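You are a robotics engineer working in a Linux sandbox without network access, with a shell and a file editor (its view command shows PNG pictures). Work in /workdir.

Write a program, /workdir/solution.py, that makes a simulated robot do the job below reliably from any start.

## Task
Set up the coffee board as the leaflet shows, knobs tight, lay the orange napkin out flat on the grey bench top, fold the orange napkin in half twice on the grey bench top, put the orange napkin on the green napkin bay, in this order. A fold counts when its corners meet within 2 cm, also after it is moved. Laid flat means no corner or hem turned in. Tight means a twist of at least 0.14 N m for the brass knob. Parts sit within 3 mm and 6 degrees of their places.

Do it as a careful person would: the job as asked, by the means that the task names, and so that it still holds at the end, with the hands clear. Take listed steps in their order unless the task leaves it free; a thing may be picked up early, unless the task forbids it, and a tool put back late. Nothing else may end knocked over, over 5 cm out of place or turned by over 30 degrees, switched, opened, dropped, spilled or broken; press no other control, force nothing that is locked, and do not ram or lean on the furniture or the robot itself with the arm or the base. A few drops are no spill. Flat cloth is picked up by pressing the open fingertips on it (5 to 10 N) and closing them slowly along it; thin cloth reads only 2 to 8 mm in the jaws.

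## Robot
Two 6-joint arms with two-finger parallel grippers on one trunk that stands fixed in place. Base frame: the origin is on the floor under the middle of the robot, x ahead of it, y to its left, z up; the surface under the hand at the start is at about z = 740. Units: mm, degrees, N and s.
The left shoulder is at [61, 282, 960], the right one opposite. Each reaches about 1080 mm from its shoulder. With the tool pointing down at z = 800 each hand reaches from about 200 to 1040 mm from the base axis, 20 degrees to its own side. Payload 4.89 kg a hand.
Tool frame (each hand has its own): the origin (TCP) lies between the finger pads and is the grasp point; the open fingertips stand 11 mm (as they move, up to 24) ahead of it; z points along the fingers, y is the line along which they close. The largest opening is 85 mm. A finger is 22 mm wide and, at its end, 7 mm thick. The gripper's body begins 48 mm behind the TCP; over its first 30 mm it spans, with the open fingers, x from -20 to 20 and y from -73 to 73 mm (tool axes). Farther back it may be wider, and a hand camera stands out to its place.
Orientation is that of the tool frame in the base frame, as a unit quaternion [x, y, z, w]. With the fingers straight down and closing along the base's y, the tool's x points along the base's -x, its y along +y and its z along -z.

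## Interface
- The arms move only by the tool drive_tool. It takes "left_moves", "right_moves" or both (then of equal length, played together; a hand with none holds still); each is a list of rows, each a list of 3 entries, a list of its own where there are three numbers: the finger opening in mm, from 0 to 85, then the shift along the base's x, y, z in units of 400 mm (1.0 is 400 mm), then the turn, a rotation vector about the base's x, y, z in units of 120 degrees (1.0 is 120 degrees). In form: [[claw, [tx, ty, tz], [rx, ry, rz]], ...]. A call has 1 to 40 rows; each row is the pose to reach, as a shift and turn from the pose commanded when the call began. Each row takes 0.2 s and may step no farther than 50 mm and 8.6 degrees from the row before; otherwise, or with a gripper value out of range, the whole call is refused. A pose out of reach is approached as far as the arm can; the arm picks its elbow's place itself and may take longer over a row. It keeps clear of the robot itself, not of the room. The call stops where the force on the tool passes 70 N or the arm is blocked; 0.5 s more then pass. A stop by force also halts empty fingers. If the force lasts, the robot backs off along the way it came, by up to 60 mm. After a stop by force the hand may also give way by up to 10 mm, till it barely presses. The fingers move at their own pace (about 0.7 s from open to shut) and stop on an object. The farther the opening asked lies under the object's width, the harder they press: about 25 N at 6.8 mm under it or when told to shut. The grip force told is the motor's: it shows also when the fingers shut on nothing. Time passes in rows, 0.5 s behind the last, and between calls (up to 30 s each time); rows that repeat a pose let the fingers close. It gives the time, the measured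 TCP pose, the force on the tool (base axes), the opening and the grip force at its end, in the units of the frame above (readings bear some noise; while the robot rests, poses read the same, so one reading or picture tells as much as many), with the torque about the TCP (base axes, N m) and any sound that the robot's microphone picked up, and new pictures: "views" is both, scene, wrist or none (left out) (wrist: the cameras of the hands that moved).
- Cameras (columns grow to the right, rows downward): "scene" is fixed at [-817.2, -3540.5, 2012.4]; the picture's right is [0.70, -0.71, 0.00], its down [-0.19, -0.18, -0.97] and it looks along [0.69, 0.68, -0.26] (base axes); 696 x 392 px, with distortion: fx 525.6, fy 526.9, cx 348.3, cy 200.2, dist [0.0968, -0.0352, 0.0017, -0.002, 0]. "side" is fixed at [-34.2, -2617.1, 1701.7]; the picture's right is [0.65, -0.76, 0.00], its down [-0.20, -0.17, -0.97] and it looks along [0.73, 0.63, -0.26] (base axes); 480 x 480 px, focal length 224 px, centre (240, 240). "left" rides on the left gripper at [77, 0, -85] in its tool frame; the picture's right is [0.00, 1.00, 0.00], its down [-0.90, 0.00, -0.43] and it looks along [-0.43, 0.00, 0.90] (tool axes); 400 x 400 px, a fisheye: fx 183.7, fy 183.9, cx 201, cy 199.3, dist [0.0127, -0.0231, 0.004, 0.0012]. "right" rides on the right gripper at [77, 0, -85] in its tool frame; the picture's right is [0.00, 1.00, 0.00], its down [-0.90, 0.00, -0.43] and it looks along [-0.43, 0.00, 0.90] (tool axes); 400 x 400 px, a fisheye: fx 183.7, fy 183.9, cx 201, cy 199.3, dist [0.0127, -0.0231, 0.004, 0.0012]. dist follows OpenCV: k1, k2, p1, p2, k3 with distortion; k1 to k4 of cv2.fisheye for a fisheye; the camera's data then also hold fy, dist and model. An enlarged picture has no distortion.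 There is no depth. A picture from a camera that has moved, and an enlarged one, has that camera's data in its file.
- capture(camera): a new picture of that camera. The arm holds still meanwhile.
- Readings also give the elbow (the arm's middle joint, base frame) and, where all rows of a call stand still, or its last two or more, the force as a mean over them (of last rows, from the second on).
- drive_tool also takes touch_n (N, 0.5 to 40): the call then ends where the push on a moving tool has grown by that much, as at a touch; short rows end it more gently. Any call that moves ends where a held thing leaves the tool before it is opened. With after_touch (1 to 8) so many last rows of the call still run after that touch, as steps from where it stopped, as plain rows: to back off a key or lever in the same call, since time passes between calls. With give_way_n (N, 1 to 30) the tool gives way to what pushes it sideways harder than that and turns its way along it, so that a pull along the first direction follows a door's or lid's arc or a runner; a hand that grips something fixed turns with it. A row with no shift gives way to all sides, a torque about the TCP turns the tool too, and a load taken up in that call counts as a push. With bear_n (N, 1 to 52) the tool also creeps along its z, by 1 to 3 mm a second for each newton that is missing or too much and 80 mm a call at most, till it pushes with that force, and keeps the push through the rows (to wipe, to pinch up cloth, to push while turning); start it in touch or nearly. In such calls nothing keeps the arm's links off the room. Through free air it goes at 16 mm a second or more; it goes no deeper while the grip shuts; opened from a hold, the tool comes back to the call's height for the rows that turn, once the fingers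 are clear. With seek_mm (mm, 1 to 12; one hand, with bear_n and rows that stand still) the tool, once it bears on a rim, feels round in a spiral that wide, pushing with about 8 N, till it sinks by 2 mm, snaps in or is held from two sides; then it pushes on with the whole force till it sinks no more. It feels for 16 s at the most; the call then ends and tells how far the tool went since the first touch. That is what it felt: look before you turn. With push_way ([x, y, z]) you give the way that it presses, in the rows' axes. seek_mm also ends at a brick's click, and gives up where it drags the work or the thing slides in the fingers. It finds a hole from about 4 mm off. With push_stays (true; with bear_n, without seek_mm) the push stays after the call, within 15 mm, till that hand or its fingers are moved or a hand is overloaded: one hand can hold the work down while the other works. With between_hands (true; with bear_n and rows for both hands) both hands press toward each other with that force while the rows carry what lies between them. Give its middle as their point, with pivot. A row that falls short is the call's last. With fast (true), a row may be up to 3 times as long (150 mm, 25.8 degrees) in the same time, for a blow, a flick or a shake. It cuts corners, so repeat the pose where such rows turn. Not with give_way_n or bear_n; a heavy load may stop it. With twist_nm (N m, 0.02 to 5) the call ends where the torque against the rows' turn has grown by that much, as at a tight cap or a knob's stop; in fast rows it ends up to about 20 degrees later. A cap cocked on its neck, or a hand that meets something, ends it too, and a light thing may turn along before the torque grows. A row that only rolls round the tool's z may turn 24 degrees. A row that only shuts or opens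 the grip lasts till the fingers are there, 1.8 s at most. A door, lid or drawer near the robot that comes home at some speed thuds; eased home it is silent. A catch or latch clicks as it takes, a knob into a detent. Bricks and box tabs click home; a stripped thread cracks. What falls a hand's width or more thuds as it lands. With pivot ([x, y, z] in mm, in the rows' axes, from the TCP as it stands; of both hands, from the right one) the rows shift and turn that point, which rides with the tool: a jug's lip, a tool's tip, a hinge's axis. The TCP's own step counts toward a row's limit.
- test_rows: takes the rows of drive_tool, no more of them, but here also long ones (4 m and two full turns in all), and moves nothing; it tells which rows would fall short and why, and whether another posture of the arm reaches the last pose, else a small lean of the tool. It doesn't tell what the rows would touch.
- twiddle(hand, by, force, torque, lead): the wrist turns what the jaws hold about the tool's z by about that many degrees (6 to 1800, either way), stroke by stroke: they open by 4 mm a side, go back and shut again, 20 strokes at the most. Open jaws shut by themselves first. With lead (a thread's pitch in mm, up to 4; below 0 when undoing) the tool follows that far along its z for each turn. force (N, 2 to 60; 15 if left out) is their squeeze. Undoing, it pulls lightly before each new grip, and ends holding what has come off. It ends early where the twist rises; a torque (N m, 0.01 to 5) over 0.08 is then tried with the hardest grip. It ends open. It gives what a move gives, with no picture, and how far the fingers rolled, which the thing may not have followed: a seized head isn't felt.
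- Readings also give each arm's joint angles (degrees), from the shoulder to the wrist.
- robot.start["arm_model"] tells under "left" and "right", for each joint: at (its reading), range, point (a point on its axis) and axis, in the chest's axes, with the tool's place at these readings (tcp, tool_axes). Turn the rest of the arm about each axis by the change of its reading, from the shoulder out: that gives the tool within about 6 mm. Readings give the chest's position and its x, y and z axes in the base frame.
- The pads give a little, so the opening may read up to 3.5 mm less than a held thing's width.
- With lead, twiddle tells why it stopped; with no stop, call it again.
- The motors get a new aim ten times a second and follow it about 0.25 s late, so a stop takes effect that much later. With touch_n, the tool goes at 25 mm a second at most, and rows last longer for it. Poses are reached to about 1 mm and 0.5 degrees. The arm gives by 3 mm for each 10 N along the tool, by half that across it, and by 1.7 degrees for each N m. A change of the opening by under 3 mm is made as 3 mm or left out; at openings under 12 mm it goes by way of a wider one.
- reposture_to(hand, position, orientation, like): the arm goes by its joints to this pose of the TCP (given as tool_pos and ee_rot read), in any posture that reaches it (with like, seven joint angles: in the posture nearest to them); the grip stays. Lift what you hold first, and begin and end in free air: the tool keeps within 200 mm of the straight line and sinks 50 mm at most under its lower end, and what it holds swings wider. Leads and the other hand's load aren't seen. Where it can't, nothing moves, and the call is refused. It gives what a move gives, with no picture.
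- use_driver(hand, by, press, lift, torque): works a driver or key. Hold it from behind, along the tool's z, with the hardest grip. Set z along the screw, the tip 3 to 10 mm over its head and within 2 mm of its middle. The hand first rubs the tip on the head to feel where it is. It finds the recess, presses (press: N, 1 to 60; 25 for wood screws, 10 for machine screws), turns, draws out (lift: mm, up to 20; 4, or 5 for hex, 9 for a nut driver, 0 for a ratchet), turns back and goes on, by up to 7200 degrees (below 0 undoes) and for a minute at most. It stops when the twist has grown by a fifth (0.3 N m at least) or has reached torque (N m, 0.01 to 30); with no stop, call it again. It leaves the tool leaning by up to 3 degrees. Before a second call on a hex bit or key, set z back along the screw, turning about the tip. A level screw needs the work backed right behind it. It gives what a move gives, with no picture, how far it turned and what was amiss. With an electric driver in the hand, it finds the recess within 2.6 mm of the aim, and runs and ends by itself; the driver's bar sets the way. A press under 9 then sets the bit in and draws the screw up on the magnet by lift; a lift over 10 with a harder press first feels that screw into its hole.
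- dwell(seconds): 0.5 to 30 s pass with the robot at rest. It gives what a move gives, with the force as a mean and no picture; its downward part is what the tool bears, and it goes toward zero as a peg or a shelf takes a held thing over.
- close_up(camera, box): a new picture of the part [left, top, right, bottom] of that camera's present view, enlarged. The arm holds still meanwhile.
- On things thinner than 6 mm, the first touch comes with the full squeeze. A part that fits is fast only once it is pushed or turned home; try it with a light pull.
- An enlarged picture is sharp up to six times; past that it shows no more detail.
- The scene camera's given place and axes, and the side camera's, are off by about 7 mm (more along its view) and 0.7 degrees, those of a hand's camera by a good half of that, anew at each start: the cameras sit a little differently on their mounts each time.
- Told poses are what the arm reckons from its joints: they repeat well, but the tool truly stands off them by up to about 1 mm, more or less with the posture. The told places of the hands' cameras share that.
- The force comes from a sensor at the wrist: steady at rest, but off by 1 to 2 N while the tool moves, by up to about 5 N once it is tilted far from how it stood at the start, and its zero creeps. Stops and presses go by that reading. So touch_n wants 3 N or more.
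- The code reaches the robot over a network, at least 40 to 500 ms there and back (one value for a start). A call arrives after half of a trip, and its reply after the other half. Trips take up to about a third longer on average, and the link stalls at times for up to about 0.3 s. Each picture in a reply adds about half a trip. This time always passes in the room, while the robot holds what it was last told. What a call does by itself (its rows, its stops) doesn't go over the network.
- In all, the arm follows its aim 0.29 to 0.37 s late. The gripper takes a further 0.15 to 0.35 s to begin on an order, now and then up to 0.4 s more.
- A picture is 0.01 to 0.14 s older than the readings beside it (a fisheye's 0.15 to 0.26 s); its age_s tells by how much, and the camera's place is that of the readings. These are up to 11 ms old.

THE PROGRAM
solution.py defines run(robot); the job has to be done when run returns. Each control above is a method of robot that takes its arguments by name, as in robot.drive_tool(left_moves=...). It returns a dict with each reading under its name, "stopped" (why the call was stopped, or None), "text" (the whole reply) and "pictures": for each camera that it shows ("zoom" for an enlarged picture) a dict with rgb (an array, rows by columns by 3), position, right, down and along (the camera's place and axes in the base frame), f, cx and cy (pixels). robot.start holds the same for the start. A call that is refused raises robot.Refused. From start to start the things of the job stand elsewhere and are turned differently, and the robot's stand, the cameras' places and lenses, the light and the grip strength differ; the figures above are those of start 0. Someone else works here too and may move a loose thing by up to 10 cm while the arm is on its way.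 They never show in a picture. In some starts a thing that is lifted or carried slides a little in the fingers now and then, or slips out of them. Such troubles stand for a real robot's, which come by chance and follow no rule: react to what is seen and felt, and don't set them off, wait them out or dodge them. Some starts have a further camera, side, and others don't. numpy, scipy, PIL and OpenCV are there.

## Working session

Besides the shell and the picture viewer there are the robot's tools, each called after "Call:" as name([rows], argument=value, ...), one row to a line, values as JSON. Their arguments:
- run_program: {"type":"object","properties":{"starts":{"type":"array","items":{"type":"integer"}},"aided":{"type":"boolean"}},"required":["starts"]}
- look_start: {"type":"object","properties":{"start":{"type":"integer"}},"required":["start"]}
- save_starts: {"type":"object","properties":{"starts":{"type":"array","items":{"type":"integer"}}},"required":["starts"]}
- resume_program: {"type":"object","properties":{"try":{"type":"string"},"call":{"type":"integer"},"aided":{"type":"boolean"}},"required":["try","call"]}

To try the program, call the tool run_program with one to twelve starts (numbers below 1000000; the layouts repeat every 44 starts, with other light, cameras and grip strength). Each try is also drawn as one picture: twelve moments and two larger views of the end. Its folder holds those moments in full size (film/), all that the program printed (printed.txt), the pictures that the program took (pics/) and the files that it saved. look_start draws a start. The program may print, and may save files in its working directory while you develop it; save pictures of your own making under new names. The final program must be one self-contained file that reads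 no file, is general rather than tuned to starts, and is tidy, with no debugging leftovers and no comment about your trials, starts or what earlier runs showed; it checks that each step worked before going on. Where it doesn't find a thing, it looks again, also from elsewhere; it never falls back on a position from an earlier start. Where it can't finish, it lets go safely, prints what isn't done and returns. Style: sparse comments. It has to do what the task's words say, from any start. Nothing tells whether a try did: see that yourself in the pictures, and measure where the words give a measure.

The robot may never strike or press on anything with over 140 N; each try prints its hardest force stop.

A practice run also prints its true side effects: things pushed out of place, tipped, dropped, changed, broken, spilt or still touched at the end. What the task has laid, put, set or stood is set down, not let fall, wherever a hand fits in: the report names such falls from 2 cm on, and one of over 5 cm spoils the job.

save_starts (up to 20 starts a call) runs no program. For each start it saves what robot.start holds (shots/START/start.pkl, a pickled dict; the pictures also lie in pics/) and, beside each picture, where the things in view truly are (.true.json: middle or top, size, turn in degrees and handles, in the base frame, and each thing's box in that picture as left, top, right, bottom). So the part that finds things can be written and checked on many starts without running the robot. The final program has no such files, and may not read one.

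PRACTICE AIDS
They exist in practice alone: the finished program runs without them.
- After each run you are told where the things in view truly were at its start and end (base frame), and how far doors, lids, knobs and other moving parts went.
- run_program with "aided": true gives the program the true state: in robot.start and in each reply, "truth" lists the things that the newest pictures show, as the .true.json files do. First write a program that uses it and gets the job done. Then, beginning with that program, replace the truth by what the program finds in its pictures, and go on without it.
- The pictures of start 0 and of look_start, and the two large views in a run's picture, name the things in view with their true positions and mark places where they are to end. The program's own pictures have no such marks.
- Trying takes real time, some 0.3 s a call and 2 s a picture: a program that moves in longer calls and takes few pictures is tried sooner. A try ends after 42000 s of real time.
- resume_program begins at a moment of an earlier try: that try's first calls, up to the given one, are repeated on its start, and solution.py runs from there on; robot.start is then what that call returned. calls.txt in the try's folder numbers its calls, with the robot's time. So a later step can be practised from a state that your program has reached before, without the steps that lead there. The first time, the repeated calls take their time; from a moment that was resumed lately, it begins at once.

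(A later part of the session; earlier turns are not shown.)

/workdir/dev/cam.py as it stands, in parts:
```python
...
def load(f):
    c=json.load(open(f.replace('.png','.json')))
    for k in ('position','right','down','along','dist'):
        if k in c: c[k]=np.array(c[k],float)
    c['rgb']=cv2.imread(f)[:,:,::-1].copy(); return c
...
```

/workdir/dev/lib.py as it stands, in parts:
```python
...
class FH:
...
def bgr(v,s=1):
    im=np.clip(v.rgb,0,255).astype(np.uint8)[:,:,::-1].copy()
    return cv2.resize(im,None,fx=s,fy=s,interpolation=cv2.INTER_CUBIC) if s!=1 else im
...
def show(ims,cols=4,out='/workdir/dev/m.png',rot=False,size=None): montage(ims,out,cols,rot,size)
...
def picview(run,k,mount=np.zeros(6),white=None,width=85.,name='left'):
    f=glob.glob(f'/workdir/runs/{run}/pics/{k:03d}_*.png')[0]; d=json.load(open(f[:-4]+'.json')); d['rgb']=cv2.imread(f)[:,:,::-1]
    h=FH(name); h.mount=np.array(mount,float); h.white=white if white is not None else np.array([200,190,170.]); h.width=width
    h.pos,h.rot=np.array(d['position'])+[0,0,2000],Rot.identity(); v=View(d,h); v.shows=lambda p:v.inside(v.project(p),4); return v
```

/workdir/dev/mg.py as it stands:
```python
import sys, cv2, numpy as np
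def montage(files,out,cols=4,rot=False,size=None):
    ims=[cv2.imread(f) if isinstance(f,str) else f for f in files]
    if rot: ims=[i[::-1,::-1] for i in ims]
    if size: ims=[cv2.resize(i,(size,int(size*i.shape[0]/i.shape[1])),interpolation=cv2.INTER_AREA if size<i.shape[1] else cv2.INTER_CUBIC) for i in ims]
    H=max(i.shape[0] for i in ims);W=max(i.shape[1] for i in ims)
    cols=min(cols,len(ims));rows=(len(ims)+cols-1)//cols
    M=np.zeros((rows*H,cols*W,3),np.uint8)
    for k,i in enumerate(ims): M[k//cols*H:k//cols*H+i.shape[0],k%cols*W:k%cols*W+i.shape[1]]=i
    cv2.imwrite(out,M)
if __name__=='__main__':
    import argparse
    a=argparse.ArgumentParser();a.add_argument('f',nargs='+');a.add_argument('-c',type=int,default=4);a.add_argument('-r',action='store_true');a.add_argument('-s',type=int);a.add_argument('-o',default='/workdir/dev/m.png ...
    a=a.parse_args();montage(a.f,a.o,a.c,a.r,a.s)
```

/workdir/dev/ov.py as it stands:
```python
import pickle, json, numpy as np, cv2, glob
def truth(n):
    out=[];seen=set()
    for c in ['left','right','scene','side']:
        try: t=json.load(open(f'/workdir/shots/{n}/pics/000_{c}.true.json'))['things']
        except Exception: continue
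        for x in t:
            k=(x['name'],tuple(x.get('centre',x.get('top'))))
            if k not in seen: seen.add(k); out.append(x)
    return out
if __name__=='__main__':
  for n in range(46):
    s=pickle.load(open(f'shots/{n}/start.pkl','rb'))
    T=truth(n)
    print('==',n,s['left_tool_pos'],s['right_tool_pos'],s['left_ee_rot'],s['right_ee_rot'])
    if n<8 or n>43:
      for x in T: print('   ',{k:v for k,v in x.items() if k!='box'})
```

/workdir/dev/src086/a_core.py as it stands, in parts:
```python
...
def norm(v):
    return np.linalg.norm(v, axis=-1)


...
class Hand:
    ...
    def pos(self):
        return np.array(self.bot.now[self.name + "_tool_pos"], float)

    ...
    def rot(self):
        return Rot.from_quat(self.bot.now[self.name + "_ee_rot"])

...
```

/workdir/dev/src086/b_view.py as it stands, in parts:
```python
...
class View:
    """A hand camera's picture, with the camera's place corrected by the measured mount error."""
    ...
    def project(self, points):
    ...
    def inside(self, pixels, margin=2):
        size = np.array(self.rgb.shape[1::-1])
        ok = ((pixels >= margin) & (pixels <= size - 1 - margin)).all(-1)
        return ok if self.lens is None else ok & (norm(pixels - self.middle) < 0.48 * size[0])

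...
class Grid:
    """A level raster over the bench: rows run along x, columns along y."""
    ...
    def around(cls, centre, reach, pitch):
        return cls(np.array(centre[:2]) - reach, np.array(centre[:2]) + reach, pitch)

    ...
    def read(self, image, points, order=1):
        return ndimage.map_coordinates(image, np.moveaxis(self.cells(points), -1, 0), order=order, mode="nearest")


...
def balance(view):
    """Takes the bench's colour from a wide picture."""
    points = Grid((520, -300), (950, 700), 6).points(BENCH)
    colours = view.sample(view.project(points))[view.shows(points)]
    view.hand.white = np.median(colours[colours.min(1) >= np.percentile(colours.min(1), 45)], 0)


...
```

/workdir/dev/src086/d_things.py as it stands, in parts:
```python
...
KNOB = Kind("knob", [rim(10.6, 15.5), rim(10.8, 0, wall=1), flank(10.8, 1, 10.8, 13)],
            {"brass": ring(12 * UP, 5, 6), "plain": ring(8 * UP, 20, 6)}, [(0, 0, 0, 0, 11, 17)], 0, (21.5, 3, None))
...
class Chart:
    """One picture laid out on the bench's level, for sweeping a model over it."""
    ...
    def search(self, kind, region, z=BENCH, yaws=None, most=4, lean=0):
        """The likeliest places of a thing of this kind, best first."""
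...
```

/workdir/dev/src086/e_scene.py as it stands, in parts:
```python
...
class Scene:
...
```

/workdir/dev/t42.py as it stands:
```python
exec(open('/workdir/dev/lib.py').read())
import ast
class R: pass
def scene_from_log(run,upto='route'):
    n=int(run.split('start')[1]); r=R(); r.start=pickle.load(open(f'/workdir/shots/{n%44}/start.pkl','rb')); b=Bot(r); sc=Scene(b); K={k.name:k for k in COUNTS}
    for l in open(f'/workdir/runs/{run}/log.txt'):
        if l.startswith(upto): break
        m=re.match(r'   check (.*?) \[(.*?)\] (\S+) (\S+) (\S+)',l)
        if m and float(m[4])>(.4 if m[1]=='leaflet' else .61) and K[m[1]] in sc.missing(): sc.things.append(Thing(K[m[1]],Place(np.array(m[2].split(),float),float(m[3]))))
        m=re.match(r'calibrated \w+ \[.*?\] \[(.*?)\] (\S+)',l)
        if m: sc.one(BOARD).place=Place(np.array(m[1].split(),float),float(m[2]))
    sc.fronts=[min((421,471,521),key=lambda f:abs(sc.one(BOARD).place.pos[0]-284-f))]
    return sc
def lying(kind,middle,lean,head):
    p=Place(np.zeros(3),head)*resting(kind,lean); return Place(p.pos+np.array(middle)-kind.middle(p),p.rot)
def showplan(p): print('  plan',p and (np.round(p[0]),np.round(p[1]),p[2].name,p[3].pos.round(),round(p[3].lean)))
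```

View /workdir/dev/m.png

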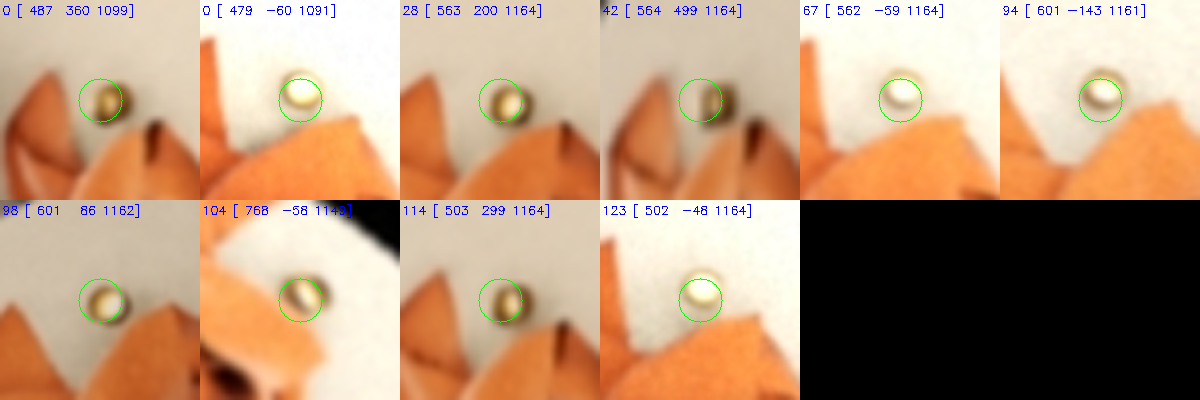

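```bash
cd /workdir; cat src/d_things.py; cat > /tmp/t.py <<'E'
exec(open('/workdir/dev/lib.py').read())
def pv(run,k,white=None):
    f=glob.glob(f'runs/{run}/pics/{k:03d}_*.png')[0]; d=json.load(open(f[:-4]+'.json')); d['rgb']=cv2.imread(f)[:,:,::-1]
    h=FH('left'); h.white=white; h.width=85
    A=np.column_stack([d[k] for k in('right','down','along')]); T=np.array([[0,1,0],[-.9,0,-.43],[-.43,0,.9]]).T
    h.rot=Rot.from_matrix(A@np.linalg.inv(T)); h.pos=np.array(d['position'])-h.rot.apply([77,0,-85]); v=View(d,h)
    if white is None: balance(v)
    return v
R='086_start155'; wl=pv(R,5).hand.white; wr=pv(R,67).hand.white; print(wl,wr)
for k,w in((28,wl),(98,wl),(114,wl),(67,wr),(94,wr),(123,wr)):
    v=pv(R,k,w); chart=Chart(v,Grid(Scene.AREA.low-40,(1300,930),2.0))
    print(k,[(round(s,2),p.pos[:2].tolist()) for s,p in chart.search(KNOB,Scene.AREA,most=8)], 'at knob',[(round(s,2),p.pos[:2].tolist()) for s,p in chart.search(KNOB,Grid.around([507,4,0],12,3.),most=1)])
E
python3 /tmp/t.py; ls runs/086_start155/pics | grep png | sed -n 20,90p | tr '\n' ' '
```

```text
# ---------------------------------------------------------------- the things

class Kind:
    """A kind of thing: its edges, coloured spots, solids (x, y, half x, half y, rounding, top) and grip."""

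    def __init__(self, name, edges, spots, solids, period=0, grip=None):
        self.name, self.edges, self.period = name, edges, period
        self.upright, self.fallen, self.leans, self.marks = self, self, (0,), []
        self.spots = {tone: np.array(points, float) for tone, points in spots.items()}
        self.solids = np.array(solids, float)
        (self.width, self.depth, self.sides), self.aside = grip or (None, None, None), np.zeros(3)
        self.height = self.solids[:, 5].max()
        self.radius = (norm(np.abs(self.solids[:, :2]) + self.solids[:, 2:4]) + self.solids[:, 4]).max()
        self.points = np.concatenate([edge(400 * (way(a) + UP))[::3, 0] for edge in edges for a in (40, 160, 280)])
        half = self.solids[0, 2:4]
        self.discs = (dots(np.linspace(-1, 1, 3) * (half[0] - half[1]), (0,), 0), half[1] * 2 ** 0.5) if half.any() \
            else ([(0, 0, 0)], self.radius)
        corners = way(np.arange(22.5, 360, 45))[:, :2]
        self.shell = np.array([at(solid[:2] + np.sign(c) * solid[2:4] + 1.08 * solid[4] * c, z)
                               for solid in self.solids for c in corners for z in (0, solid[5])])

    def middle(self, place):
        return place.world(self.height / 2 * UP)

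    def hull(self, place, margin=0.0):
        """The modelled edges in the world, spread sideways by a margin."""
        return (place.world(self.points)[:, None] + ring(np.zeros(3), margin, 4 if margin else 1)).reshape(-1, 3)


def pot(name, outer, height, foot, spots, depth):
    edges = [rim(outer, height), rim(outer - 3, height), flank(foot, 2, outer, height - 2), rim(foot, 0, wall=1)]
    return Kind(name, edges, spots, [(0, 0, 0, 0, outer, height)], grip=(2 * outer, depth, None))


def page(s, t):
    """A point of the leaning leaflet, from its lower right corner."""
    return np.array([s, t * np.sin(np.radians(30)), 0.8 + t * np.cos(np.radians(30))])


SOCKETS = [(35, 48), (150, 48)]
WELLS = {"mug": (92.5, 48, 30), "sugar pot": (32, -58, 24), "milk pot": (96, -58, 22), "glass": (158, -58, 19)}
BAY = np.array([-98.0, 0.0, 8.0])

BOARD = Kind("board",
             [*oblong((195, 100), 16), bar((-9, -88, 16), (-9, 88, 16)),
              *[rim(r, 16, (x, y)) for x, y, r in WELLS.values()],
              *[edge for socket in SOCKETS for edge in oblong((10.4, 10.4), 27, socket)]],
             {"green": dots((-165, -98, -30), (-65, 65), 8), "wood": dots((5, 65, 125, 185), (-90, -10, 90), 16)},
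             [(93, 0, 102, 100, 0, 16), (-191, 0, 4, 100, 0, 16), (-98, 95, 90, 5, 0, 16), (-98, -95, 90, 5, 0, 16),
              (-98, 0, 90, 90, 0, 8), *[(x, y, 10.4, 10.4, 0, 27) for x, y in SOCKETS]], 360)
LEAFLET = Kind("leaflet",
               [*[bar(page(-151.7, t), page(-17.2, t)) for t in (0, 10.7, 80)],
                *[bar(page(s, 12), page(s, 78)) for s in (0, -17.2, -88.4, -151.7)]],
               {"green": [page(s, t) for s in (-140, -100) for t in (23, 68)] + [page(-268, 54)],
                "pale": [page(s, t) for s in (-7, -162, -310) for t in (25, 75)]},
               [(-210, 110 + t / 2, 210, 110 - t / 2, 0, (t + 8) * 1.74) for t in range(0, 150, 6)], 360)
HOLDER = Kind("post holder", oblong((50, 25), 24, foot=0),
              {"wood": dots((-43, 0, 43), (-18, 18), 24), "plain": dots((-66, 66), (0,), 24) + [(0, 38, 24), (0, -38, 0)]},
              [(0, 0, 50, 25, 0, 24)], 180, (50, 6, (0,)))
STUD = [flank(2.9, 121, 2.9, 128), rim(2, 130)]
POST = Kind("post", [*oblong((7, 7), 110, foot=0), flank(2.9, 113, 2.9, 127), rim(2, 130)],
            {"dark": [(0, 0, z) for z in (30, 45, 60, 75, 90, 105)], "brass": [(0, 0, z) for z in (114, 120, 126)]},
            [(0, 0, 7, 7, 0, 110), (0, 0, 0, 0, 3, 130)], 90, (14, 78, (0, 90)))
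BRIDGE = Kind("bridge", [*oblong((70, 34), 10), rim(23.2, 10), rim(3.8, 10, (57.5, 0)), rim(3.8, 10, (-57.5, 0))],
              {"brown": dots((-62, -35, 35, 62), (-24, 24), 10), "plain": dots((-8, 8), (0,), 5)},
              [(0, 0, 70, 34, 0, 10)], 180, (68, 1.5, (0,)))
KNOB = Kind("knob", [rim(10.6, 15.5), rim(10.8, 0, wall=1), flank(10.8, 1, 10.8, 13)],
            {"brass": ring(12 * UP, 5, 6), "plain": ring(8 * UP, 20, 6)}, [(0, 0, 0, 0, 11, 17)], 0, (21.5, 3, None))
HANDLE = [np.array(p, float) for p in ((0, -31, 51), (0, -42, 50), (0, -45.7, 44), (0, -45.7, 23))]
MUG = Kind("mug", [rim(29, 60), rim(26, 60), flank(29, 2, 29, 58), rim(29, 0, wall=1),
                   tube(*HANDLE[:2], 2.8), tube(*HANDLE[2:], 2.8)],
           {"red": np.r_[ring(60 * UP, 27.5, 8), dots((0,), (-34, -37, -40, -43, -45), 50)], "plain": ring(60 * UP, 12, 4)},
           [(0, 0, 0, 0, 29, 60), (0, -38, 0, 9, 3, 52)], 360, (58, 38, (35, 45, 60, 90, 120, 135, 145)))
DRIPPER = Kind("dripper", [rim(37, 62), rim(34, 62), flank(24.5, 34, 35.4, 60), rim(29, 11.5, wall=1)],
               {"pale": np.r_[ring(62 * UP, 35.5, 8), ring(62 * UP, 20, 4)]}, [(0, 0, 0, 0, 37, 62)], 0, (73.5, 48, None))
FILTER = Kind("filter", [rim(38, 44.8), rim(27.4, 44.8), rim(38, 42, wall=1)],
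              {"black": ring(45 * UP, 33, 8), "brass": ring(45 * UP, 17, 6)}, [(0, 0, 0, 0, 38, 45)], 0, (76, 36, None))
LID = Kind("lid", [rim(23.9, 10.2), rim(23.9, 6.6, wall=1), flank(7, 12, 7, 22)],
           {"brown": np.r_[ring(10 * UP, 17, 8), [(0, 0, 15)]], "plain": ring(8 * UP, 34, 6)},
           [(0, 0, 0, 0, 24, 11), (0, 0, 0, 0, 7, 24)], 0, (14, 13, None))
SUGAR = pot("sugar pot", 23, 40, 23, {"dim": ring(40 * UP, 12, 6), "plain": ring(40 * UP, 21.5, 8)}, 14)
MILK = pot("milk pot", 21, 55, 21, {"black": ring(55 * UP, 14, 8), "plain": ring(55 * UP, 19.5, 8)}, 28)
GLASS = pot("glass", 21, 62, 18, {"blue": np.r_[ring(62 * UP, 19.5, 8), ring(45 * UP, 9, 4)]}, 36)
COUNTS = {BOARD: 1, LEAFLET: 1, HOLDER: 1, BRIDGE: 1, FILTER: 1, MUG: 1, GLASS: 1, DRIPPER: 1, LID: 1, MILK: 1, SUGAR: 1,
          KNOB: 2, POST: 2}


def falls(kind, leans, tone, profile, mark):
    """Gives the kind its leans at rest and its look from any side; mark is the circle that tells its ends apart."""
    radii, heights = np.array(profile, float).T
    spots = [ring(z * UP, 0.8 * np.interp(z, heights, radii), 6) for z in kind.height * np.array([0.1, 0.45, 0.8])]
    kind.fallen = Kind(kind.name, [lathe(profile, mark)], {tone: np.concatenate(spots)},
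                       [(0, 0, 0, 0, kind.radius, kind.height)], grip=(kind.width, kind.depth + 3, None))
    kind.fallen.upright, kind.leans, kind.marks = kind, leans, [mouth(*mark)]


falls(KNOB, (0, 86, 180), "gleam", [(10.8, 0.1), (10.8, 15.9)], (3.3, 0))
falls(MUG, (0, 90, 64), "red", [(28.8, 0.2), (28.8, 59.9)], (26.3, 60))
falls(SUGAR, (0, 90, 62), "grey", [(23, 0.5), (23, 39.9)], (19.8, 40))
falls(MILK, (0, 90, 68), "grey", [(21, 0.7), (21, 54.8)], (17.8, 55))
falls(GLASS, (0, 87, 68), "blue", [(17.8, 0.5), (21, 61.8)], (18, 62))
falls(FILTER, (0, 56, 38), "brass", [(10, 0), (28.5, 42), (38, 42), (38, 44.8)], (27.4, 44.8))
falls(DRIPPER, (0, 81, 60, 22), "grey", [(22, 0), (22, 11.5), (29, 11.5), (29, 16), (19, 16), (37, 62)], (34, 62))
POST.fallen = Kind("post", POST.edges, {"dark": [(0, y, z) for y in (-3, 3) for z in range(10, 110, 18)],
                                        "light": [(0, y, z) for y in (-14, 14) for z in (15, 55, 95)]}, POST.solids, 90)
POST.fallen.upright, POST.leans = POST, (0, 90, 78)
POST.marks = [flank(2.9, 113, 2.9, 127), *[bar((-7, -6, z), (-7, 6, z), way(180)) for z in (0, 110)],
              *[bar((7, -6, z), (7, 6, z), way(0)) for z in (0, 110)]]
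BRIDGE.fallen = Kind("bridge", BRIDGE.edges, {"dark": BRIDGE.spots["brown"]}, BRIDGE.solids, 180, (68, 1.5, (0,)))
BRIDGE.fallen.upright, BRIDGE.leans = BRIDGE, (0, 20, 40, 58, -18, -36)
# Where its long sides cannot be got at, the bridge is held between its big hole and one end.
BRIDGE_END = Kind("bridge", BRIDGE.edges, BRIDGE.fallen.spots, BRIDGE.solids, 360, (49.6, 1.5, (90,)))
BRIDGE_END.upright, BRIDGE_END.aside = BRIDGE, np.array([45.2, 0, 0])


def resting(kind, lean):
    """The leaning thing's place with its middle over the origin; the bridge leans sideways, or lengthwise for a lean below 0."""
    tipped = Place(np.zeros(3), Rot.from_euler("x" if kind.upright is BRIDGE and lean > 0 else "y", lean, degrees=True))
    return Place(-at(kind.middle(tipped), tipped.world(kind.points)[:, 2].min() * (lean != 0)), tipped.rot)


class Chart:
    """One picture laid out on the bench's level, for sweeping a model over it."""

    def __init__(self, view, grid, seen=None):
        self.view, self.grid = view, grid
        points = grid.points(BENCH)
        self.seen = (view.shows(points) if seen is None else seen).astype(np.float32)
        self.tones = view.tones(points)
        slopes = [ndimage.gaussian_filter(self.tones * [1, 0.8, 0.8], (0.8, 0.8, 0), order=order)
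                  for order in ((1, 0, 0), (0, 1, 0))]
        across = [np.minimum(norm(slopes[0] * c + slopes[1] * s) / 0.1, 1.5) for c, s, _ in way(np.arange(4) * 45.0)]
        self.layers = {k: cv2.dilate(np.clip(across[k] - across[k - 2], 0, 1).astype(np.float32), np.ones((3, 3)))
                       * self.seen for k in range(4)}

    def layer(self, key):
        if key not in self.layers:
            self.layers[key] = likeness(self.tones, key).astype(np.float32) * self.seen
        return self.layers[key]

    def sweep(self, keys, offsets, region):
        """The mean of the layers at the offsets, for a thing standing at each cell of the region."""
        eye, total, count = self.view.eye, 0, 0
        for key, offset in zip(keys, offsets):
            scale = (eye[2] - BENCH) / (eye[2] - offset[2])
            row, column = self.grid.cells(eye[:2] + (region.low + offset[:2] - eye[:2]) * scale)
            step = scale * region.pitch / self.grid.pitch
            matrix = np.array([[step, 0, column], [0, step, row]])
            value, seen = [cv2.warpAffine(image, matrix, region.shape[::-1], flags=cv2.WARP_INVERSE_MAP)
                           for image in (self.layer(key), self.seen)]
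            total, count = total + value, count + seen
        return total / np.maximum(count, 0.7 * len(offsets) + 1e-6)

    def search(self, kind, region, z=BENCH, yaws=None, most=4, lean=0):
        """The likeliest places of a thing of this kind, best first."""
        if yaws is None:
            yaws = np.arange(0, 360, min(15.0, 800 / kind.height)) if lean % 180 else np.arange(0, kind.period or 1, 15.0)
        rest = resting(kind, lean)
        narrow = max(region.shape) * region.pitch < 100
        eye = self.view.eye - region.place(np.array(region.shape) / 2, 0) if narrow else np.array([0, 0.01, 1e4])
        scores = []
        for yaw in yaws:
            place = Place(z * UP, yaw) * rest
            pairs = place.world(np.concatenate([edge(place.local(eye)) for edge in kind.edges]))
            pairs = pairs[::len(pairs) // 50 + 1]
            flat = (pairs - eye) / (eye[2] - pairs[..., 2:])
            turns = np.round(heading((flat[:, 1] - flat[:, 0]).T) / 45 + 2).astype(int) % 4
            score = 0.1 + self.sweep(turns, pairs[:, 0], region)
            for tone, points in kind.spots.items():
                score = score * (0.1 + 0.9 * self.sweep([tone] * len(points), place.world(points), region))
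            scores.append(cv2.GaussianBlur(score, (3, 3), 0))
        best = np.max(scores, 0)
        peaks = np.argwhere(best >= ndimage.maximum_filter(best, int(24 / region.pitch) | 1))
        peaks = sorted(map(tuple, peaks), key=lambda cell: -best[cell])[:most]
        return [(best[cell], Place(region.place(cell, z), yaws[np.argmax([s[cell] for s in scores])]) * rest) for cell in peaks]


def colouring(kind, place, view):
    """How well the worst of the thing's colours shows."""
    shares = []
    for tone, points in kind.spots.items():
        points = place.world(points)
        seen = view.shows(points)
        shares.append((likeness(view.tones(points), tone) * seen).sum() / max(seen.sum(), 0.5 * len(seen)))
    return min(shares)


[189.96 172.47 146.  ] [223.24 211.77 188.86]
28 [(np.float32(0.47), [706.0, -168.0]), (np.float32(0.34), [547.0, 423.0]), (np.float32(0.33), [733.0, -45.0]), (np.float32(0.32), [757.0, -33.0]), (np.float32(0.29), [1087.0, 156.0]), (np.float32(0.25), [889.0, 84.0]), (np.float32(0.24), [832.0, -198.0]), (np.float32(0.23), [658.0, 108.0])] at knob [(np.float32(0.09), [510.0, 10.0])]
98 [(np.float32(0.4), [709.0, -177.0]), (np.float32(0.33), [535.0, 441.0]), (np.float32(0.32), [661.0, 108.0]), (np.float32(0.31), [802.0, -111.0]), (np.float32(0.31), [829.0, -177.0]), (np.float32(0.28), [892.0, 87.0]), (np.float32(0.26), [886.0, 42.0]), (np.float32(0.24), [565.0, 459.0])] at knob [(np.float32(0.09), [510.0, 7.0])]
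114 [(np.float32(0.52), [703.0, -165.0]), (np.float32(0.42), [733.0, -42.0]), (np.float32(0.39), [544.0, 420.0]), (np.float32(0.35), [754.0, -33.0]), (np.float32(0.26), [532.0, 441.0]), (np.float32(0.25), [853.0, -231.0]), (np.float32(0.25), [568.0, 432.0]), (np.float32(0.2), [586.0, -75.0])] at knob [(np.float32(0.12), [513.0, 13.0])]
67 [(np.float32(0.41), [694.0, -180.0]), (np.float32(0.29), [547.0, 411.0]), (np.float32(0.22), [523.0, 459.0]), (np.float32(0.21), [559.0, 468.0]), (np.float32(0.17), [571.0, -66.0]), (np.float32(0.16), [781.0, -120.0]), (np.float32(0.11), [556.0, -87.0]), (np.float32(0.11), [916.0, 48.0])] at knob [(np.float32(0.07), [501.0, 4.0])]
94 [(np.float32(0.23), [697.0, -180.0]), (np.float32(0.13), [754.0, -57.0]), (np.float32(0.13), [775.0, -120.0]), (np.float32(0.1), [769.0, 261.0]), (np.float32(0.1), [766.0, 378.0]), (np.float32(0.1), [916.0, 60.0]), (np.float32(0.1), [565.0, 63.0]), (np.float32(0.09), [877.0, 93.0])] at knob [(np.float32(0.09), [501.0, 7.0])]
123 [(np.float32(0.25), [694.0, -180.0]), (np.float32(0.23), [529.0, 456.0]), (np.float32(0.21), [565.0, 468.0]), (np.float32(0.2), [574.0, -69.0]), (np.float32(0.16), [775.0, -123.0]), (np.float32(0.16), [490.0, -57.0]), (np.float32(0.14), [553.0, -90.0]), (np.float32(0.14), [505.0, -81.0])] at knob [(np.float32(0.07), [495.0, 7.0])]
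034_zoom.png 036_zoom.png 037_zoom.png 038_zoom.png 039_zoom.png 042_left.png 043_zoom.png 047_zoom.png 049_zoom.png 052_zoom.png 056_zoom.png 059_zoom.png 063_zoom.png 067_right.png 068_zoom.png 069_zoom.png 070_zoom.png 071_zoom.png 073_zoom.png 074_zoom.png 076_right.png 080_left.png 081_zoom.png 085_right.png 089_left.png 090_zoom.png 094_right.png 098_left.png 099_zoom.png 100_zoom.png 104_right.png 105_zoom.png 108_right.png 111_left.png 114_left.png 115_zoom.png 116_zoom.png 118_left.png 119_zoom.png 123_right.png 124_zoom.png 125_zoom.png 126_zoom.png 130_zoom.png 137_zoom.png 138_zoom.png 204_zoom.png 205_zoom.png 207_zoom.png 214_zoom.png 215_zoom.png 246_zoom.png 247_zoom.png 250_zoom.png 252_left.png 253_zoom.png 255_zoom.png 262_zoom.png 263_zoom.png 272_zoom.png 273_zoom.png 276_zoom.png 282_zoom.png 283_zoom.png 290_zoom.png 291_zoom.png 293_zoom.png 299_zoom.png 300_zoom.png 301_zoom.png 317_zoom.png 
```

```bash
cd /workdir; cat > dev/pv.py <<'E'
exec(open('/workdir/dev/lib.py').read())
def pv(run,k,white=None,width=85,mount=np.zeros(6)):
    f=glob.glob(f'/workdir/runs/{run}/pics/{k:03d}_*.png')[0]; d=json.load(open(f[:-4]+'.json')); d['rgb']=cv2.imread(f)[:,:,::-1]
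    h=FH('left'); h.white=white; h.width=width; h.mount=mount
    A=np.column_stack([d[k] for k in('right','down','along')]); T=np.array([[0,1,0],[-.9,0,-.43],[-.43,0,.9]]).T
    h.rot=Rot.from_matrix(A@np.linalg.inv(T)); h.pos=np.array(d['position'])-h.rot.apply([77,0,-85]); v=View(d,h)
    if 'zoom' in f: v.shows=lambda p:v.inside(v.project(p),4)
    if white is None:
        if 'zoom' in f: h.white=np.array([200,190,170.])
        else: balance(v)
    return v
def crops(run,P,lo=0,hi=9999,R=60):
    ims=[]; P=np.array(P,float)
    for f in sorted(glob.glob(f'/workdir/runs/{run}/pics/*.png')):
        k=int(os.path.basename(f).split('_')[0])
        if not lo<=k<=hi or k==0: continue
        v=pv(run,k,np.array([200,190,170.])); p=v.project(P)
        if v.inside(p,5):
            r=int(max(8,R*v.focal[0]/norm(v.eye-P))); im=cv2.getRectSubPix(bgr(v),(2*r,2*r),tuple(map(float,p))); im=cv2.resize(im,(200,200),interpolation=cv2.INTER_CUBIC)
            cv2.circle(im,(100,100),30,(0,255,0),1); cv2.putText(im,f'{k} {np.round(v.eye).astype(int)}',(2,14),0,.45,(255,255,255),2); cv2.putText(im,f'{k} {np.round(v.eye).astype(int)}',(2,14),0,.45,(255,0,0)); ims.append(im)
    return ims
E
cat > /tmp/t.py <<'E'
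exec(open('/workdir/dev/pv.py').read())
ims=crops('086_start161',(750,175,764),165); print(len(ims)); show(ims[:30],6)
E
python3 /tmp/t.py; sed -n 150,376p runs/086_start161/calls.txt | awk '{printf "%s:%d:%s ", $1,$2,substr($4,1,2)}'
```

```text
49
150:271:cl 151:273:dr 152:275:dr 153:279:dr 154:281:dr 155:284:dr 156:284:cl 157:284:cl 158:287:dr 159:288:cl 160:289:dr 161:291:dr 162:293:dr 163:295:dr 164:298:dr 165:298:cl 166:299:cl 167:300:dr 168:303:dr 169:304:dr 170:305:dr 171:306:dr 172:311:dr 173:313:dr 174:315:dr 175:315:cl 176:316:cl 177:320:dr 178:320:cl 179:322:dr 180:324:dr 181:326:dr 182:328:dr 183:331:dr 184:333:dr 185:335:dr 186:338:dr 187:338:ca 188:339:ca 189:339:cl 190:343:dr 191:343:cl 192:348:dr 193:349:cl 194:354:dr 195:356:dr 196:356:cl 197:366:dr 198:366:cl 199:370:dr 200:370:cl 201:373:dr 202:374:cl 203:380:dr 204:384:dr 205:384:ca 206:385:cl 207:385:cl 208:385:ca 209:386:cl 210:389:dr 211:389:cl 212:393:dr 213:393:cl 214:398:dr 215:398:cl 216:403:dr 217:405:dr 218:406:cl 219:416:dr 220:416:cl 221:421:dr 222:421:cl 223:427:dr 224:428:dr 225:429:cl 226:440:dr 227:440:cl 228:445:dr 229:445:cl 230:450:dr 231:452:dr 232:452:cl 233:463:dr 234:466:dr 235:467:ca 236:467:ca 237:468:cl 238:471:dr 239:471:cl 240:475:dr 241:475:cl 242:481:dr 243:481:cl 244:486:dr 245:488:dr 246:488:cl 247:498:dr 248:498:cl 249:503:dr 250:503:cl 251:508:dr 252:510:dr 253:510:cl 254:521:dr 255:523:dr 256:527:dr 257:528:ca 258:528:ca 259:529:cl 260:532:dr 261:532:cl 262:538:dr 263:538:cl 264:543:dr 265:545:dr 266:545:cl 267:555:dr 268:555:cl 269:559:dr 270:559:cl 271:564:dr 272:564:cl 273:569:dr 274:571:dr 275:571:cl 276:582:dr 277:586:dr 278:586:ca 279:587:ca 280:587:cl 281:591:dr 282:591:cl 283:597:dr 284:600:dr 285:600:cl 286:605:dr 287:607:dr 288:607:cl 289:616:dr 290:616:cl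 291:623:dr 292:625:dr 293:625:cl 294:630:dr 295:632:dr 296:632:cl 297:641:dr 298:641:cl 299:648:dr 300:650:dr 301:650:cl 302:655:dr 303:657:dr 304:657:cl 305:667:dr 306:669:dr 307:670:ca 308:670:cl 309:671:ca 310:671:cl 311:675:dr 312:678:dr 313:678:ca 314:679:ca 315:679:cl 316:682:dr 317:682:cl 318:688:dr 319:688:cl 320:693:dr 321:695:dr 322:695:cl 323:705:dr 324:705:cl 325:711:dr 326:711:cl 327:716:dr 328:718:dr 329:718:cl 330:727:dr 331:727:cl 332:732:dr 333:732:cl 334:737:dr 335:739:dr 336:739:cl 337:750:dr 338:752:dr 339:756:dr 340:756:ca 341:757:ca 342:757:cl 343:763:dr 344:767:dr 345:767:ca 346:768:ca 347:768:cl 348:771:dr 349:772:cl 350:776:dr 351:776:cl 352:782:dr 353:783:dr 354:784:cl 355:794:dr 356:796:dr 357:796:cl 358:802:dr 359:805:dr 360:805:cl 361:810:dr 362:812:dr 363:812:cl 364:821:dr 365:821:cl 366:827:dr 367:830:dr 368:830:cl 369:835:dr 370:837:dr 371:837:cl 372:844:dr 373:847:dr 374:848:dr 375:849:dr 376:852:dr 
```

View /workdir/dev/m.png

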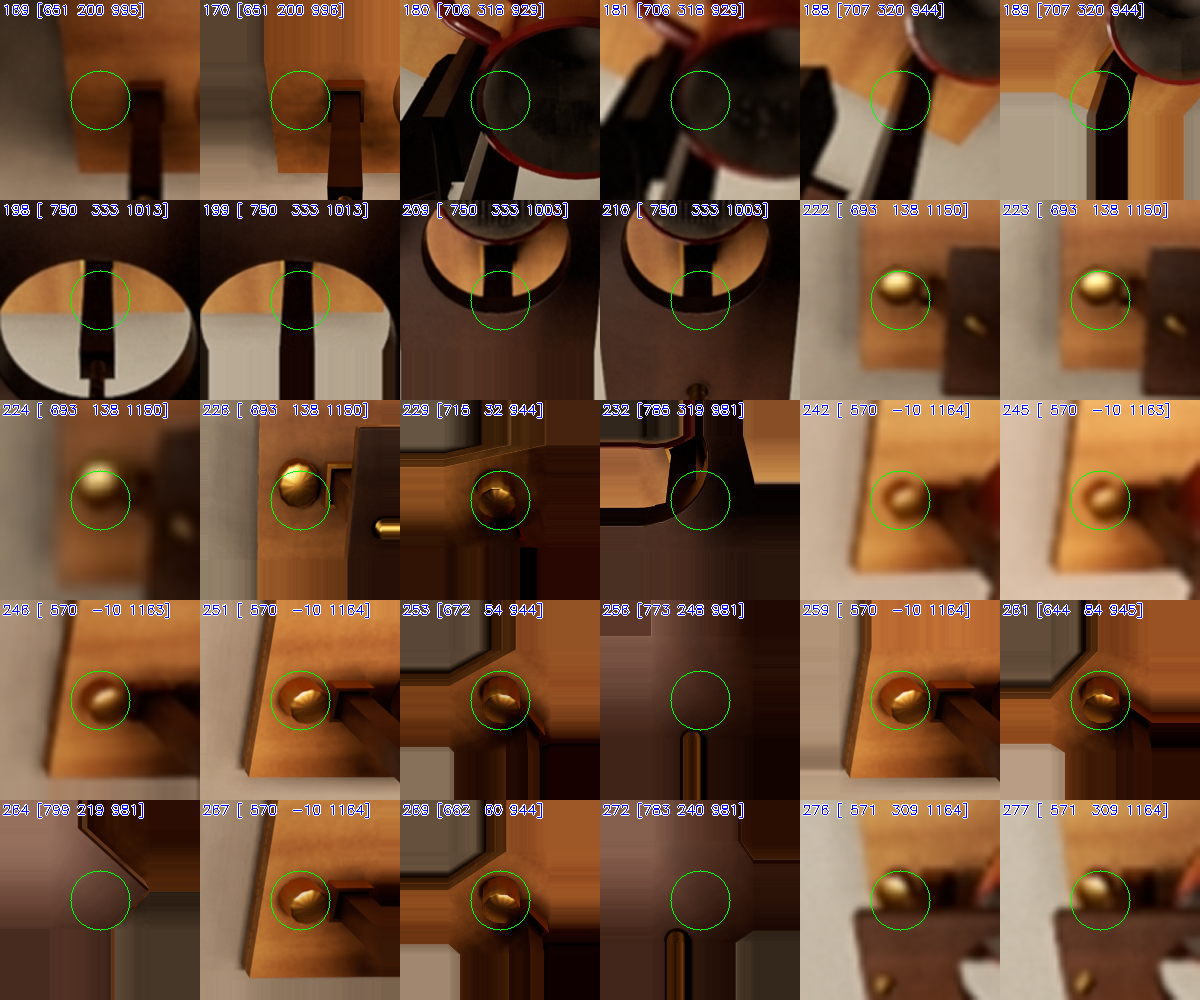

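```bash
cd /workdir; cat dev/t44.py; cat dev/d5.py; cat dev/mk.sh; ls dev/*.py | tr '\n' ' '
```

```text
exec(open('/workdir/dev/t42.py').read()); exec(open('/workdir/dev/t43.py').read().split('\n',1)[1])
def scene_at(run,tag):
    n=int(run.split('start')[1]); r=R(); r.start=pickle.load(open(f'/workdir/shots/{n%44}/start.pkl','rb')); b=Bot(r); sc=Scene(b); K={k.name:k for k in COUNTS}
    d=pickle.load(open(f'/workdir/runs/{run}/scene_{tag}.pkl','rb'))
    for k,f,p,q,s in d['things']:
        t=Thing(K[k].fallen if f else K[k],Place(p,Rot.from_quat(q))); t.seat=Place(np.zeros(3)) if s else None; sc.things.append(t)
    sc.cloth,sc.fronts=d['cloth'],d['fronts']; return sc
def after(run,v,pat='*',n=99): 
    fs=[f for f in sorted(glob.glob(f'/workdir/runs/{run}/v[0-9][0-9][0-9]_{pat}.pkl')) if int(os.path.basename(f)[1:4])>v][:n]; out=[]
    for f in fs:
        r=pickle.load(open(f,'rb')); h=FH(r['hand']); h.pos,h.rot,h.width=r['tool'][0],Rot.from_quat(r['tool'][1]),r['tool'][2]; h.mount=r['mount']; h.white=r['white']
        w=View(r['data'],h); w.tag=r['tag']; w.file=f; w.extra=r.get('extra'); out.append(w)
    return out
def lab(v): 
    im=bgr(v); cv2.putText(im,v.file.split('start')[1][:-4],(3,18),0,.6,(255,255,0),2); return im
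import traceback
_travel,_install=travel,install; _R=[None]; _LEFT={}; _P=dict(post=.7,knob=.6,bridge=.5,mug=.4,dripper=.15,filter=.4,lid=.4)
def board_done(scene): pass
def travel(scene,hand,goal,turn,opening=None,load=None):
    rng=_R[0]
    if load is not None and _LEFT.get(id(load)) and norm(goal-hand.pos)>80:
        _LEFT[id(load)]=False; t0=hand.turn.copy()
        rows=hand.plan(way_to(scene,hand,goal,turn,opening,load)); k=int(rng.integers(0,len(rows)-2)); c=hand.claw; w=min(85,hand.width+6)
        rows=[(w if i>=k else c,)+r[1:] for i,r in enumerate((rows+rows[-1:]*4)[:k+4])]
        scene.bot.drive({hand:rows}); z=hand.rot.apply(UP); hand.turn[0]=heading(hand.rot.apply([0,1,0]))-90; hand.turn[1]=np.degrees(np.arctan2(z@way(hand.turn[0]),-z[2]))
        hand.grip(c); log('DROP',load.kind.name,k,hand.pos,_N[0],scene.bot.now['time'])
        raise Trouble('the held thing left the tool')
    _travel(scene,hand,goal,turn,opening,load)
def dump(sc,tag):
    with open(f'scene_{tag}.pkl','wb') as f: _pickle.dump(dict(things=[(t.kind.name,t.kind is not t.kind.upright,t.place.pos,t.place.rot.as_quat(),t.seat is not None) for t in sc.things],cloth=sc.cloth,fronts=sc.fronts,hands=[(h.mount,h.white) for h in sc.bot.hands]),f)
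_refind=refind
def refind(scene,thing,riders=()):
    dump(scene,_N[0]); log('  call',_N[0],scene.bot.now['time'],'v',_K[0]); _refind(scene,thing,riders)
def install(scene,thing,*a):
    _LEFT[id(thing)]=_R[0].random()<_P.get(thing.kind.name,.35)
    try: _install(scene,thing,*a); log('RESULT',thing.kind.name,scene.bot.now['time'])
    except Lost as e:
        log('TROUBLE',e,_N[0]); dump(scene,'lost')
        if thing.kind.upright in (POST,BRIDGE,SUGAR): raise
        let_go(scene); scene.things.remove(thing); COUNTS[thing.kind.upright]-=1
def run(robot):
    b=Bot(robot); sc=Scene(b); _R[0]=np.random.default_rng(int(abs(b.left.pos).sum()*10)+1); _CAP[0]=1750
    try: survey(sc); set_up_board(sc); log('BOARD DONE',b.now['time'])
    except Exception as e: log('CRASH',traceback.format_exc()[-700:] if not isinstance(e,(Lost,Trouble,Capped)) else repr(e))
def screw_down(hand):
    hand.bot.call("twiddle", hand=hand.name, by=500, force=20, torque=0.2, lead=1.0)
    hand.claw, hand.turn[0] = hand.width, heading(hand.rot.apply([-1, 0, 0]))
#!/bin/bash
# usage: mk.sh experiment.py  -> solution.py = src + dev helpers + experiment
cd /workdir; cat src/*.py dev/devhead.py "$@" > solution.py; python3 -c "import ast;ast.parse(open('/workdir/solution.py').read())"; date
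dev/board.py dev/c1.py dev/c10.py dev/c11.py dev/c12.py dev/c13.py dev/c14.py dev/c2.py dev/c3.py dev/c4.py dev/c5.py dev/c6.py dev/c7.py dev/c8.py dev/c9.py dev/cam.py dev/cl.py dev/col.py dev/cx.py dev/d1.py dev/d2.py dev/d3.py dev/d4.py dev/d5.py dev/dab_old.py dev/devhead.py dev/ed.py dev/f1.py dev/f2.py dev/f3.py dev/f4.py dev/f5.py dev/ff.py dev/final.py dev/fl.py dev/fs.py dev/full.py dev/g1.py dev/g2.py dev/ha.py dev/ha2.py dev/k1.py dev/k10.py dev/k2.py dev/k3.py dev/k4.py dev/k5.py dev/k6.py dev/k7.py dev/k8.py dev/k9.py dev/l1.py dev/l2.py dev/lay.py dev/leaf.py dev/lib.py dev/mb.py dev/mg.py dev/mkstates.py dev/mont.py dev/mp.py dev/n1.py dev/n2.py dev/n3.py dev/n4.py dev/naph.py dev/naps.py dev/ns.py dev/old_cloth.py dev/ov.py dev/p1.py dev/peek.py dev/pf.py dev/pf2.py dev/pf3.py dev/pf4.py dev/pp.py dev/pv.py dev/pz.py dev/q1.py dev/reach.py dev/redo.py dev/s1.py dev/shim.py dev/sl.py dev/sn1.py dev/sn2.py dev/sn3.py dev/st.py dev/st3.py dev/states.py dev/states2.py dev/t1.py dev/t2.py dev/t20.py dev/t21.py dev/t22.py dev/t3.py dev/t30.py dev/t31.py dev/t32.py dev/t33.py dev/t34.py dev/t35.py dev/t36.py dev/t37.py dev/t38.py dev/t4.py dev/t40.py dev/t41.py dev/t42.py dev/t43.py dev/t44.py dev/t5.py dev/td.py dev/tl.py dev/u1.py dev/u2.py dev/u3.py dev/u4.py dev/u5.py dev/u6.py dev/u7.py dev/u8.py dev/x0.py dev/x1.py dev/xb.py 
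```

```bash
cd /workdir; cat dev/t42.py dev/t43.py dev/devhead.py; cat dev/board.py dev/full.py
```

```text
exec(open('/workdir/dev/lib.py').read())
import ast
class R: pass
def scene_from_log(run,upto='route'):
    n=int(run.split('start')[1]); r=R(); r.start=pickle.load(open(f'/workdir/shots/{n%44}/start.pkl','rb')); b=Bot(r); sc=Scene(b); K={k.name:k for k in COUNTS}
    for l in open(f'/workdir/runs/{run}/log.txt'):
        if l.startswith(upto): break
        m=re.match(r'   check (.*?) \[(.*?)\] (\S+) (\S+) (\S+)',l)
        if m and float(m[4])>(.4 if m[1]=='leaflet' else .61) and K[m[1]] in sc.missing(): sc.things.append(Thing(K[m[1]],Place(np.array(m[2].split(),float),float(m[3]))))
        m=re.match(r'calibrated \w+ \[.*?\] \[(.*?)\] (\S+)',l)
        if m: sc.one(BOARD).place=Place(np.array(m[1].split(),float),float(m[2]))
    sc.fronts=[min((421,471,521),key=lambda f:abs(sc.one(BOARD).place.pos[0]-284-f))]
    return sc
def lying(kind,middle,lean,head):
    p=Place(np.zeros(3),head)*resting(kind,lean); return Place(p.pos+np.array(middle)-kind.middle(p),p.rot)
def showplan(p): print('  plan',p and (np.round(p[0]),np.round(p[1]),p[2].name,p[3].pos.round(),round(p[3].lean)))
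exec(open('/workdir/dev/lib.py').read())
import time
def sets_of(name,runs):
  sets=[]
  for d in runs:
    d='runs/'+d; V=sorted(views(d,'first')+views(d,'end'),key=lambda v:v.file); cur=None
    for v in V:
        if v.extra is None or len(v.extra)<3 or v.extra[2]!=name: continue
        if v.tag=='first': cur=[v]; sets.append(cur)
        else: cur.append(v)
  return [s for s in sets if len(s)>1]
def placeof(v): return Place(v.extra[0],Rot.from_quat(v.extra[1]))
# ---- dev only
import time as _time, pickle as _pickle
_T0=[None]
def log(*a):
    with open('log.txt','a') as f:
        with np.printoptions(precision=2,suppress=True,linewidth=200): print(*[round(x,2) if isinstance(x,float) else x for x in a],file=f)
_N=[0]
def why():
    import sys; return sys.exc_info()[1]
def trace(bot,name,args,reply):
    _N[0]+=1
    if _T0[0] is None: _T0[0]=_time.time()
    hs=[h for h in bot.hands if h.name+'_moves' in args or args.get('hand')==h.name or args.get('camera')==h.name]
    o={k:v for k,v in args.items() if not k.endswith('_moves')}
    extra=[l for l in reply['text'].split('\n') if not l.startswith(('time','left_','right_','chest','left joints','right joints'))]
    with open('trace.txt','a') as f:
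        print(_N[0],f"t={bot.now['time']} rt={_time.time()-_T0[0]:.0f}",name,o,*[f"{h.name} {h.pos.tolist()} w={h.width} F={h.force.tolist()}" for h in hs if name!='close_up'],'STOP:'+str(reply['stopped']) if reply.get('stopped') else '',extra if name!='close_up' else '',file=f)
def true(bot,name):
    t=bot.now.get('truth'); 
    if t is None: return []
    t=t['things'] if isinstance(t,dict) else t
    return [x for x in t if x['name']==name]
# ---- end dev
_K=[0]
def keep(tag,v,extra=None):
    _K[0]+=1
    with open(f'v{_K[0]:03d}_{tag}.pkl','wb') as f:
        _pickle.dump(dict(tag=tag,hand=v.hand.name,data=dict(v.data),tool=(v.tool[0],v.tool[1].as_quat(),v.tool[2]),extra=extra,mount=v.hand.mount,white=v.hand.white,call=_N[0]),f)
_NM={'coffee board':'board','coffee dripper':'dripper','mesh filter':'filter','enamel mug':'mug','sugar pot':'sugar pot','milk pot':'milk pot','small water glass':'glass','sugar pot lid':'lid','stand bridge':'bridge','stand post':'post','brass knob':'knob','post holder':'post holder','leaflet':'leaflet'}
def versus(bot,name,place):
    t=bot.now.get('truth')
    if t is None: return ''
    t=t['things'] if isinstance(t,dict) else t
    c=[x for x in t if _NM.get(x['name'])==name and 'centre' in x]
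    if not c: return 'no truth'
    x=min(c,key=lambda x:norm(np.array(x['centre'])-place.pos)); p=at(x['centre'],x['foot_top_z'][0])
    if name=='mug': p=p-10.5*way(x['yaw']-90)
    return f"[err {np.round(place.pos-p,1).tolist()} yaw {wrap(place.yaw-x['yaw'],90 if name=='post' else 180):.1f} truetilt {x['tilt']}]"
import traceback
def board_done(scene): pass
def run(robot):
    _CAP[0]=1300
    scene=Scene(Bot(robot))
    try:
        if not carry_out(scene,"board",survey,set_up_board): carry_out(scene,"letting go",let_go)
    except Exception as e: log('CRASH',traceback.format_exc()[-900:] if not isinstance(e,Capped) else 'capped')
import traceback
_run=run
def run(robot):
    _CAP[0]=1700
    try: _run(robot)
    except Exception as e: log('CRASH',traceback.format_exc()[-900:] if not isinstance(e,Capped) else 'capped')
```

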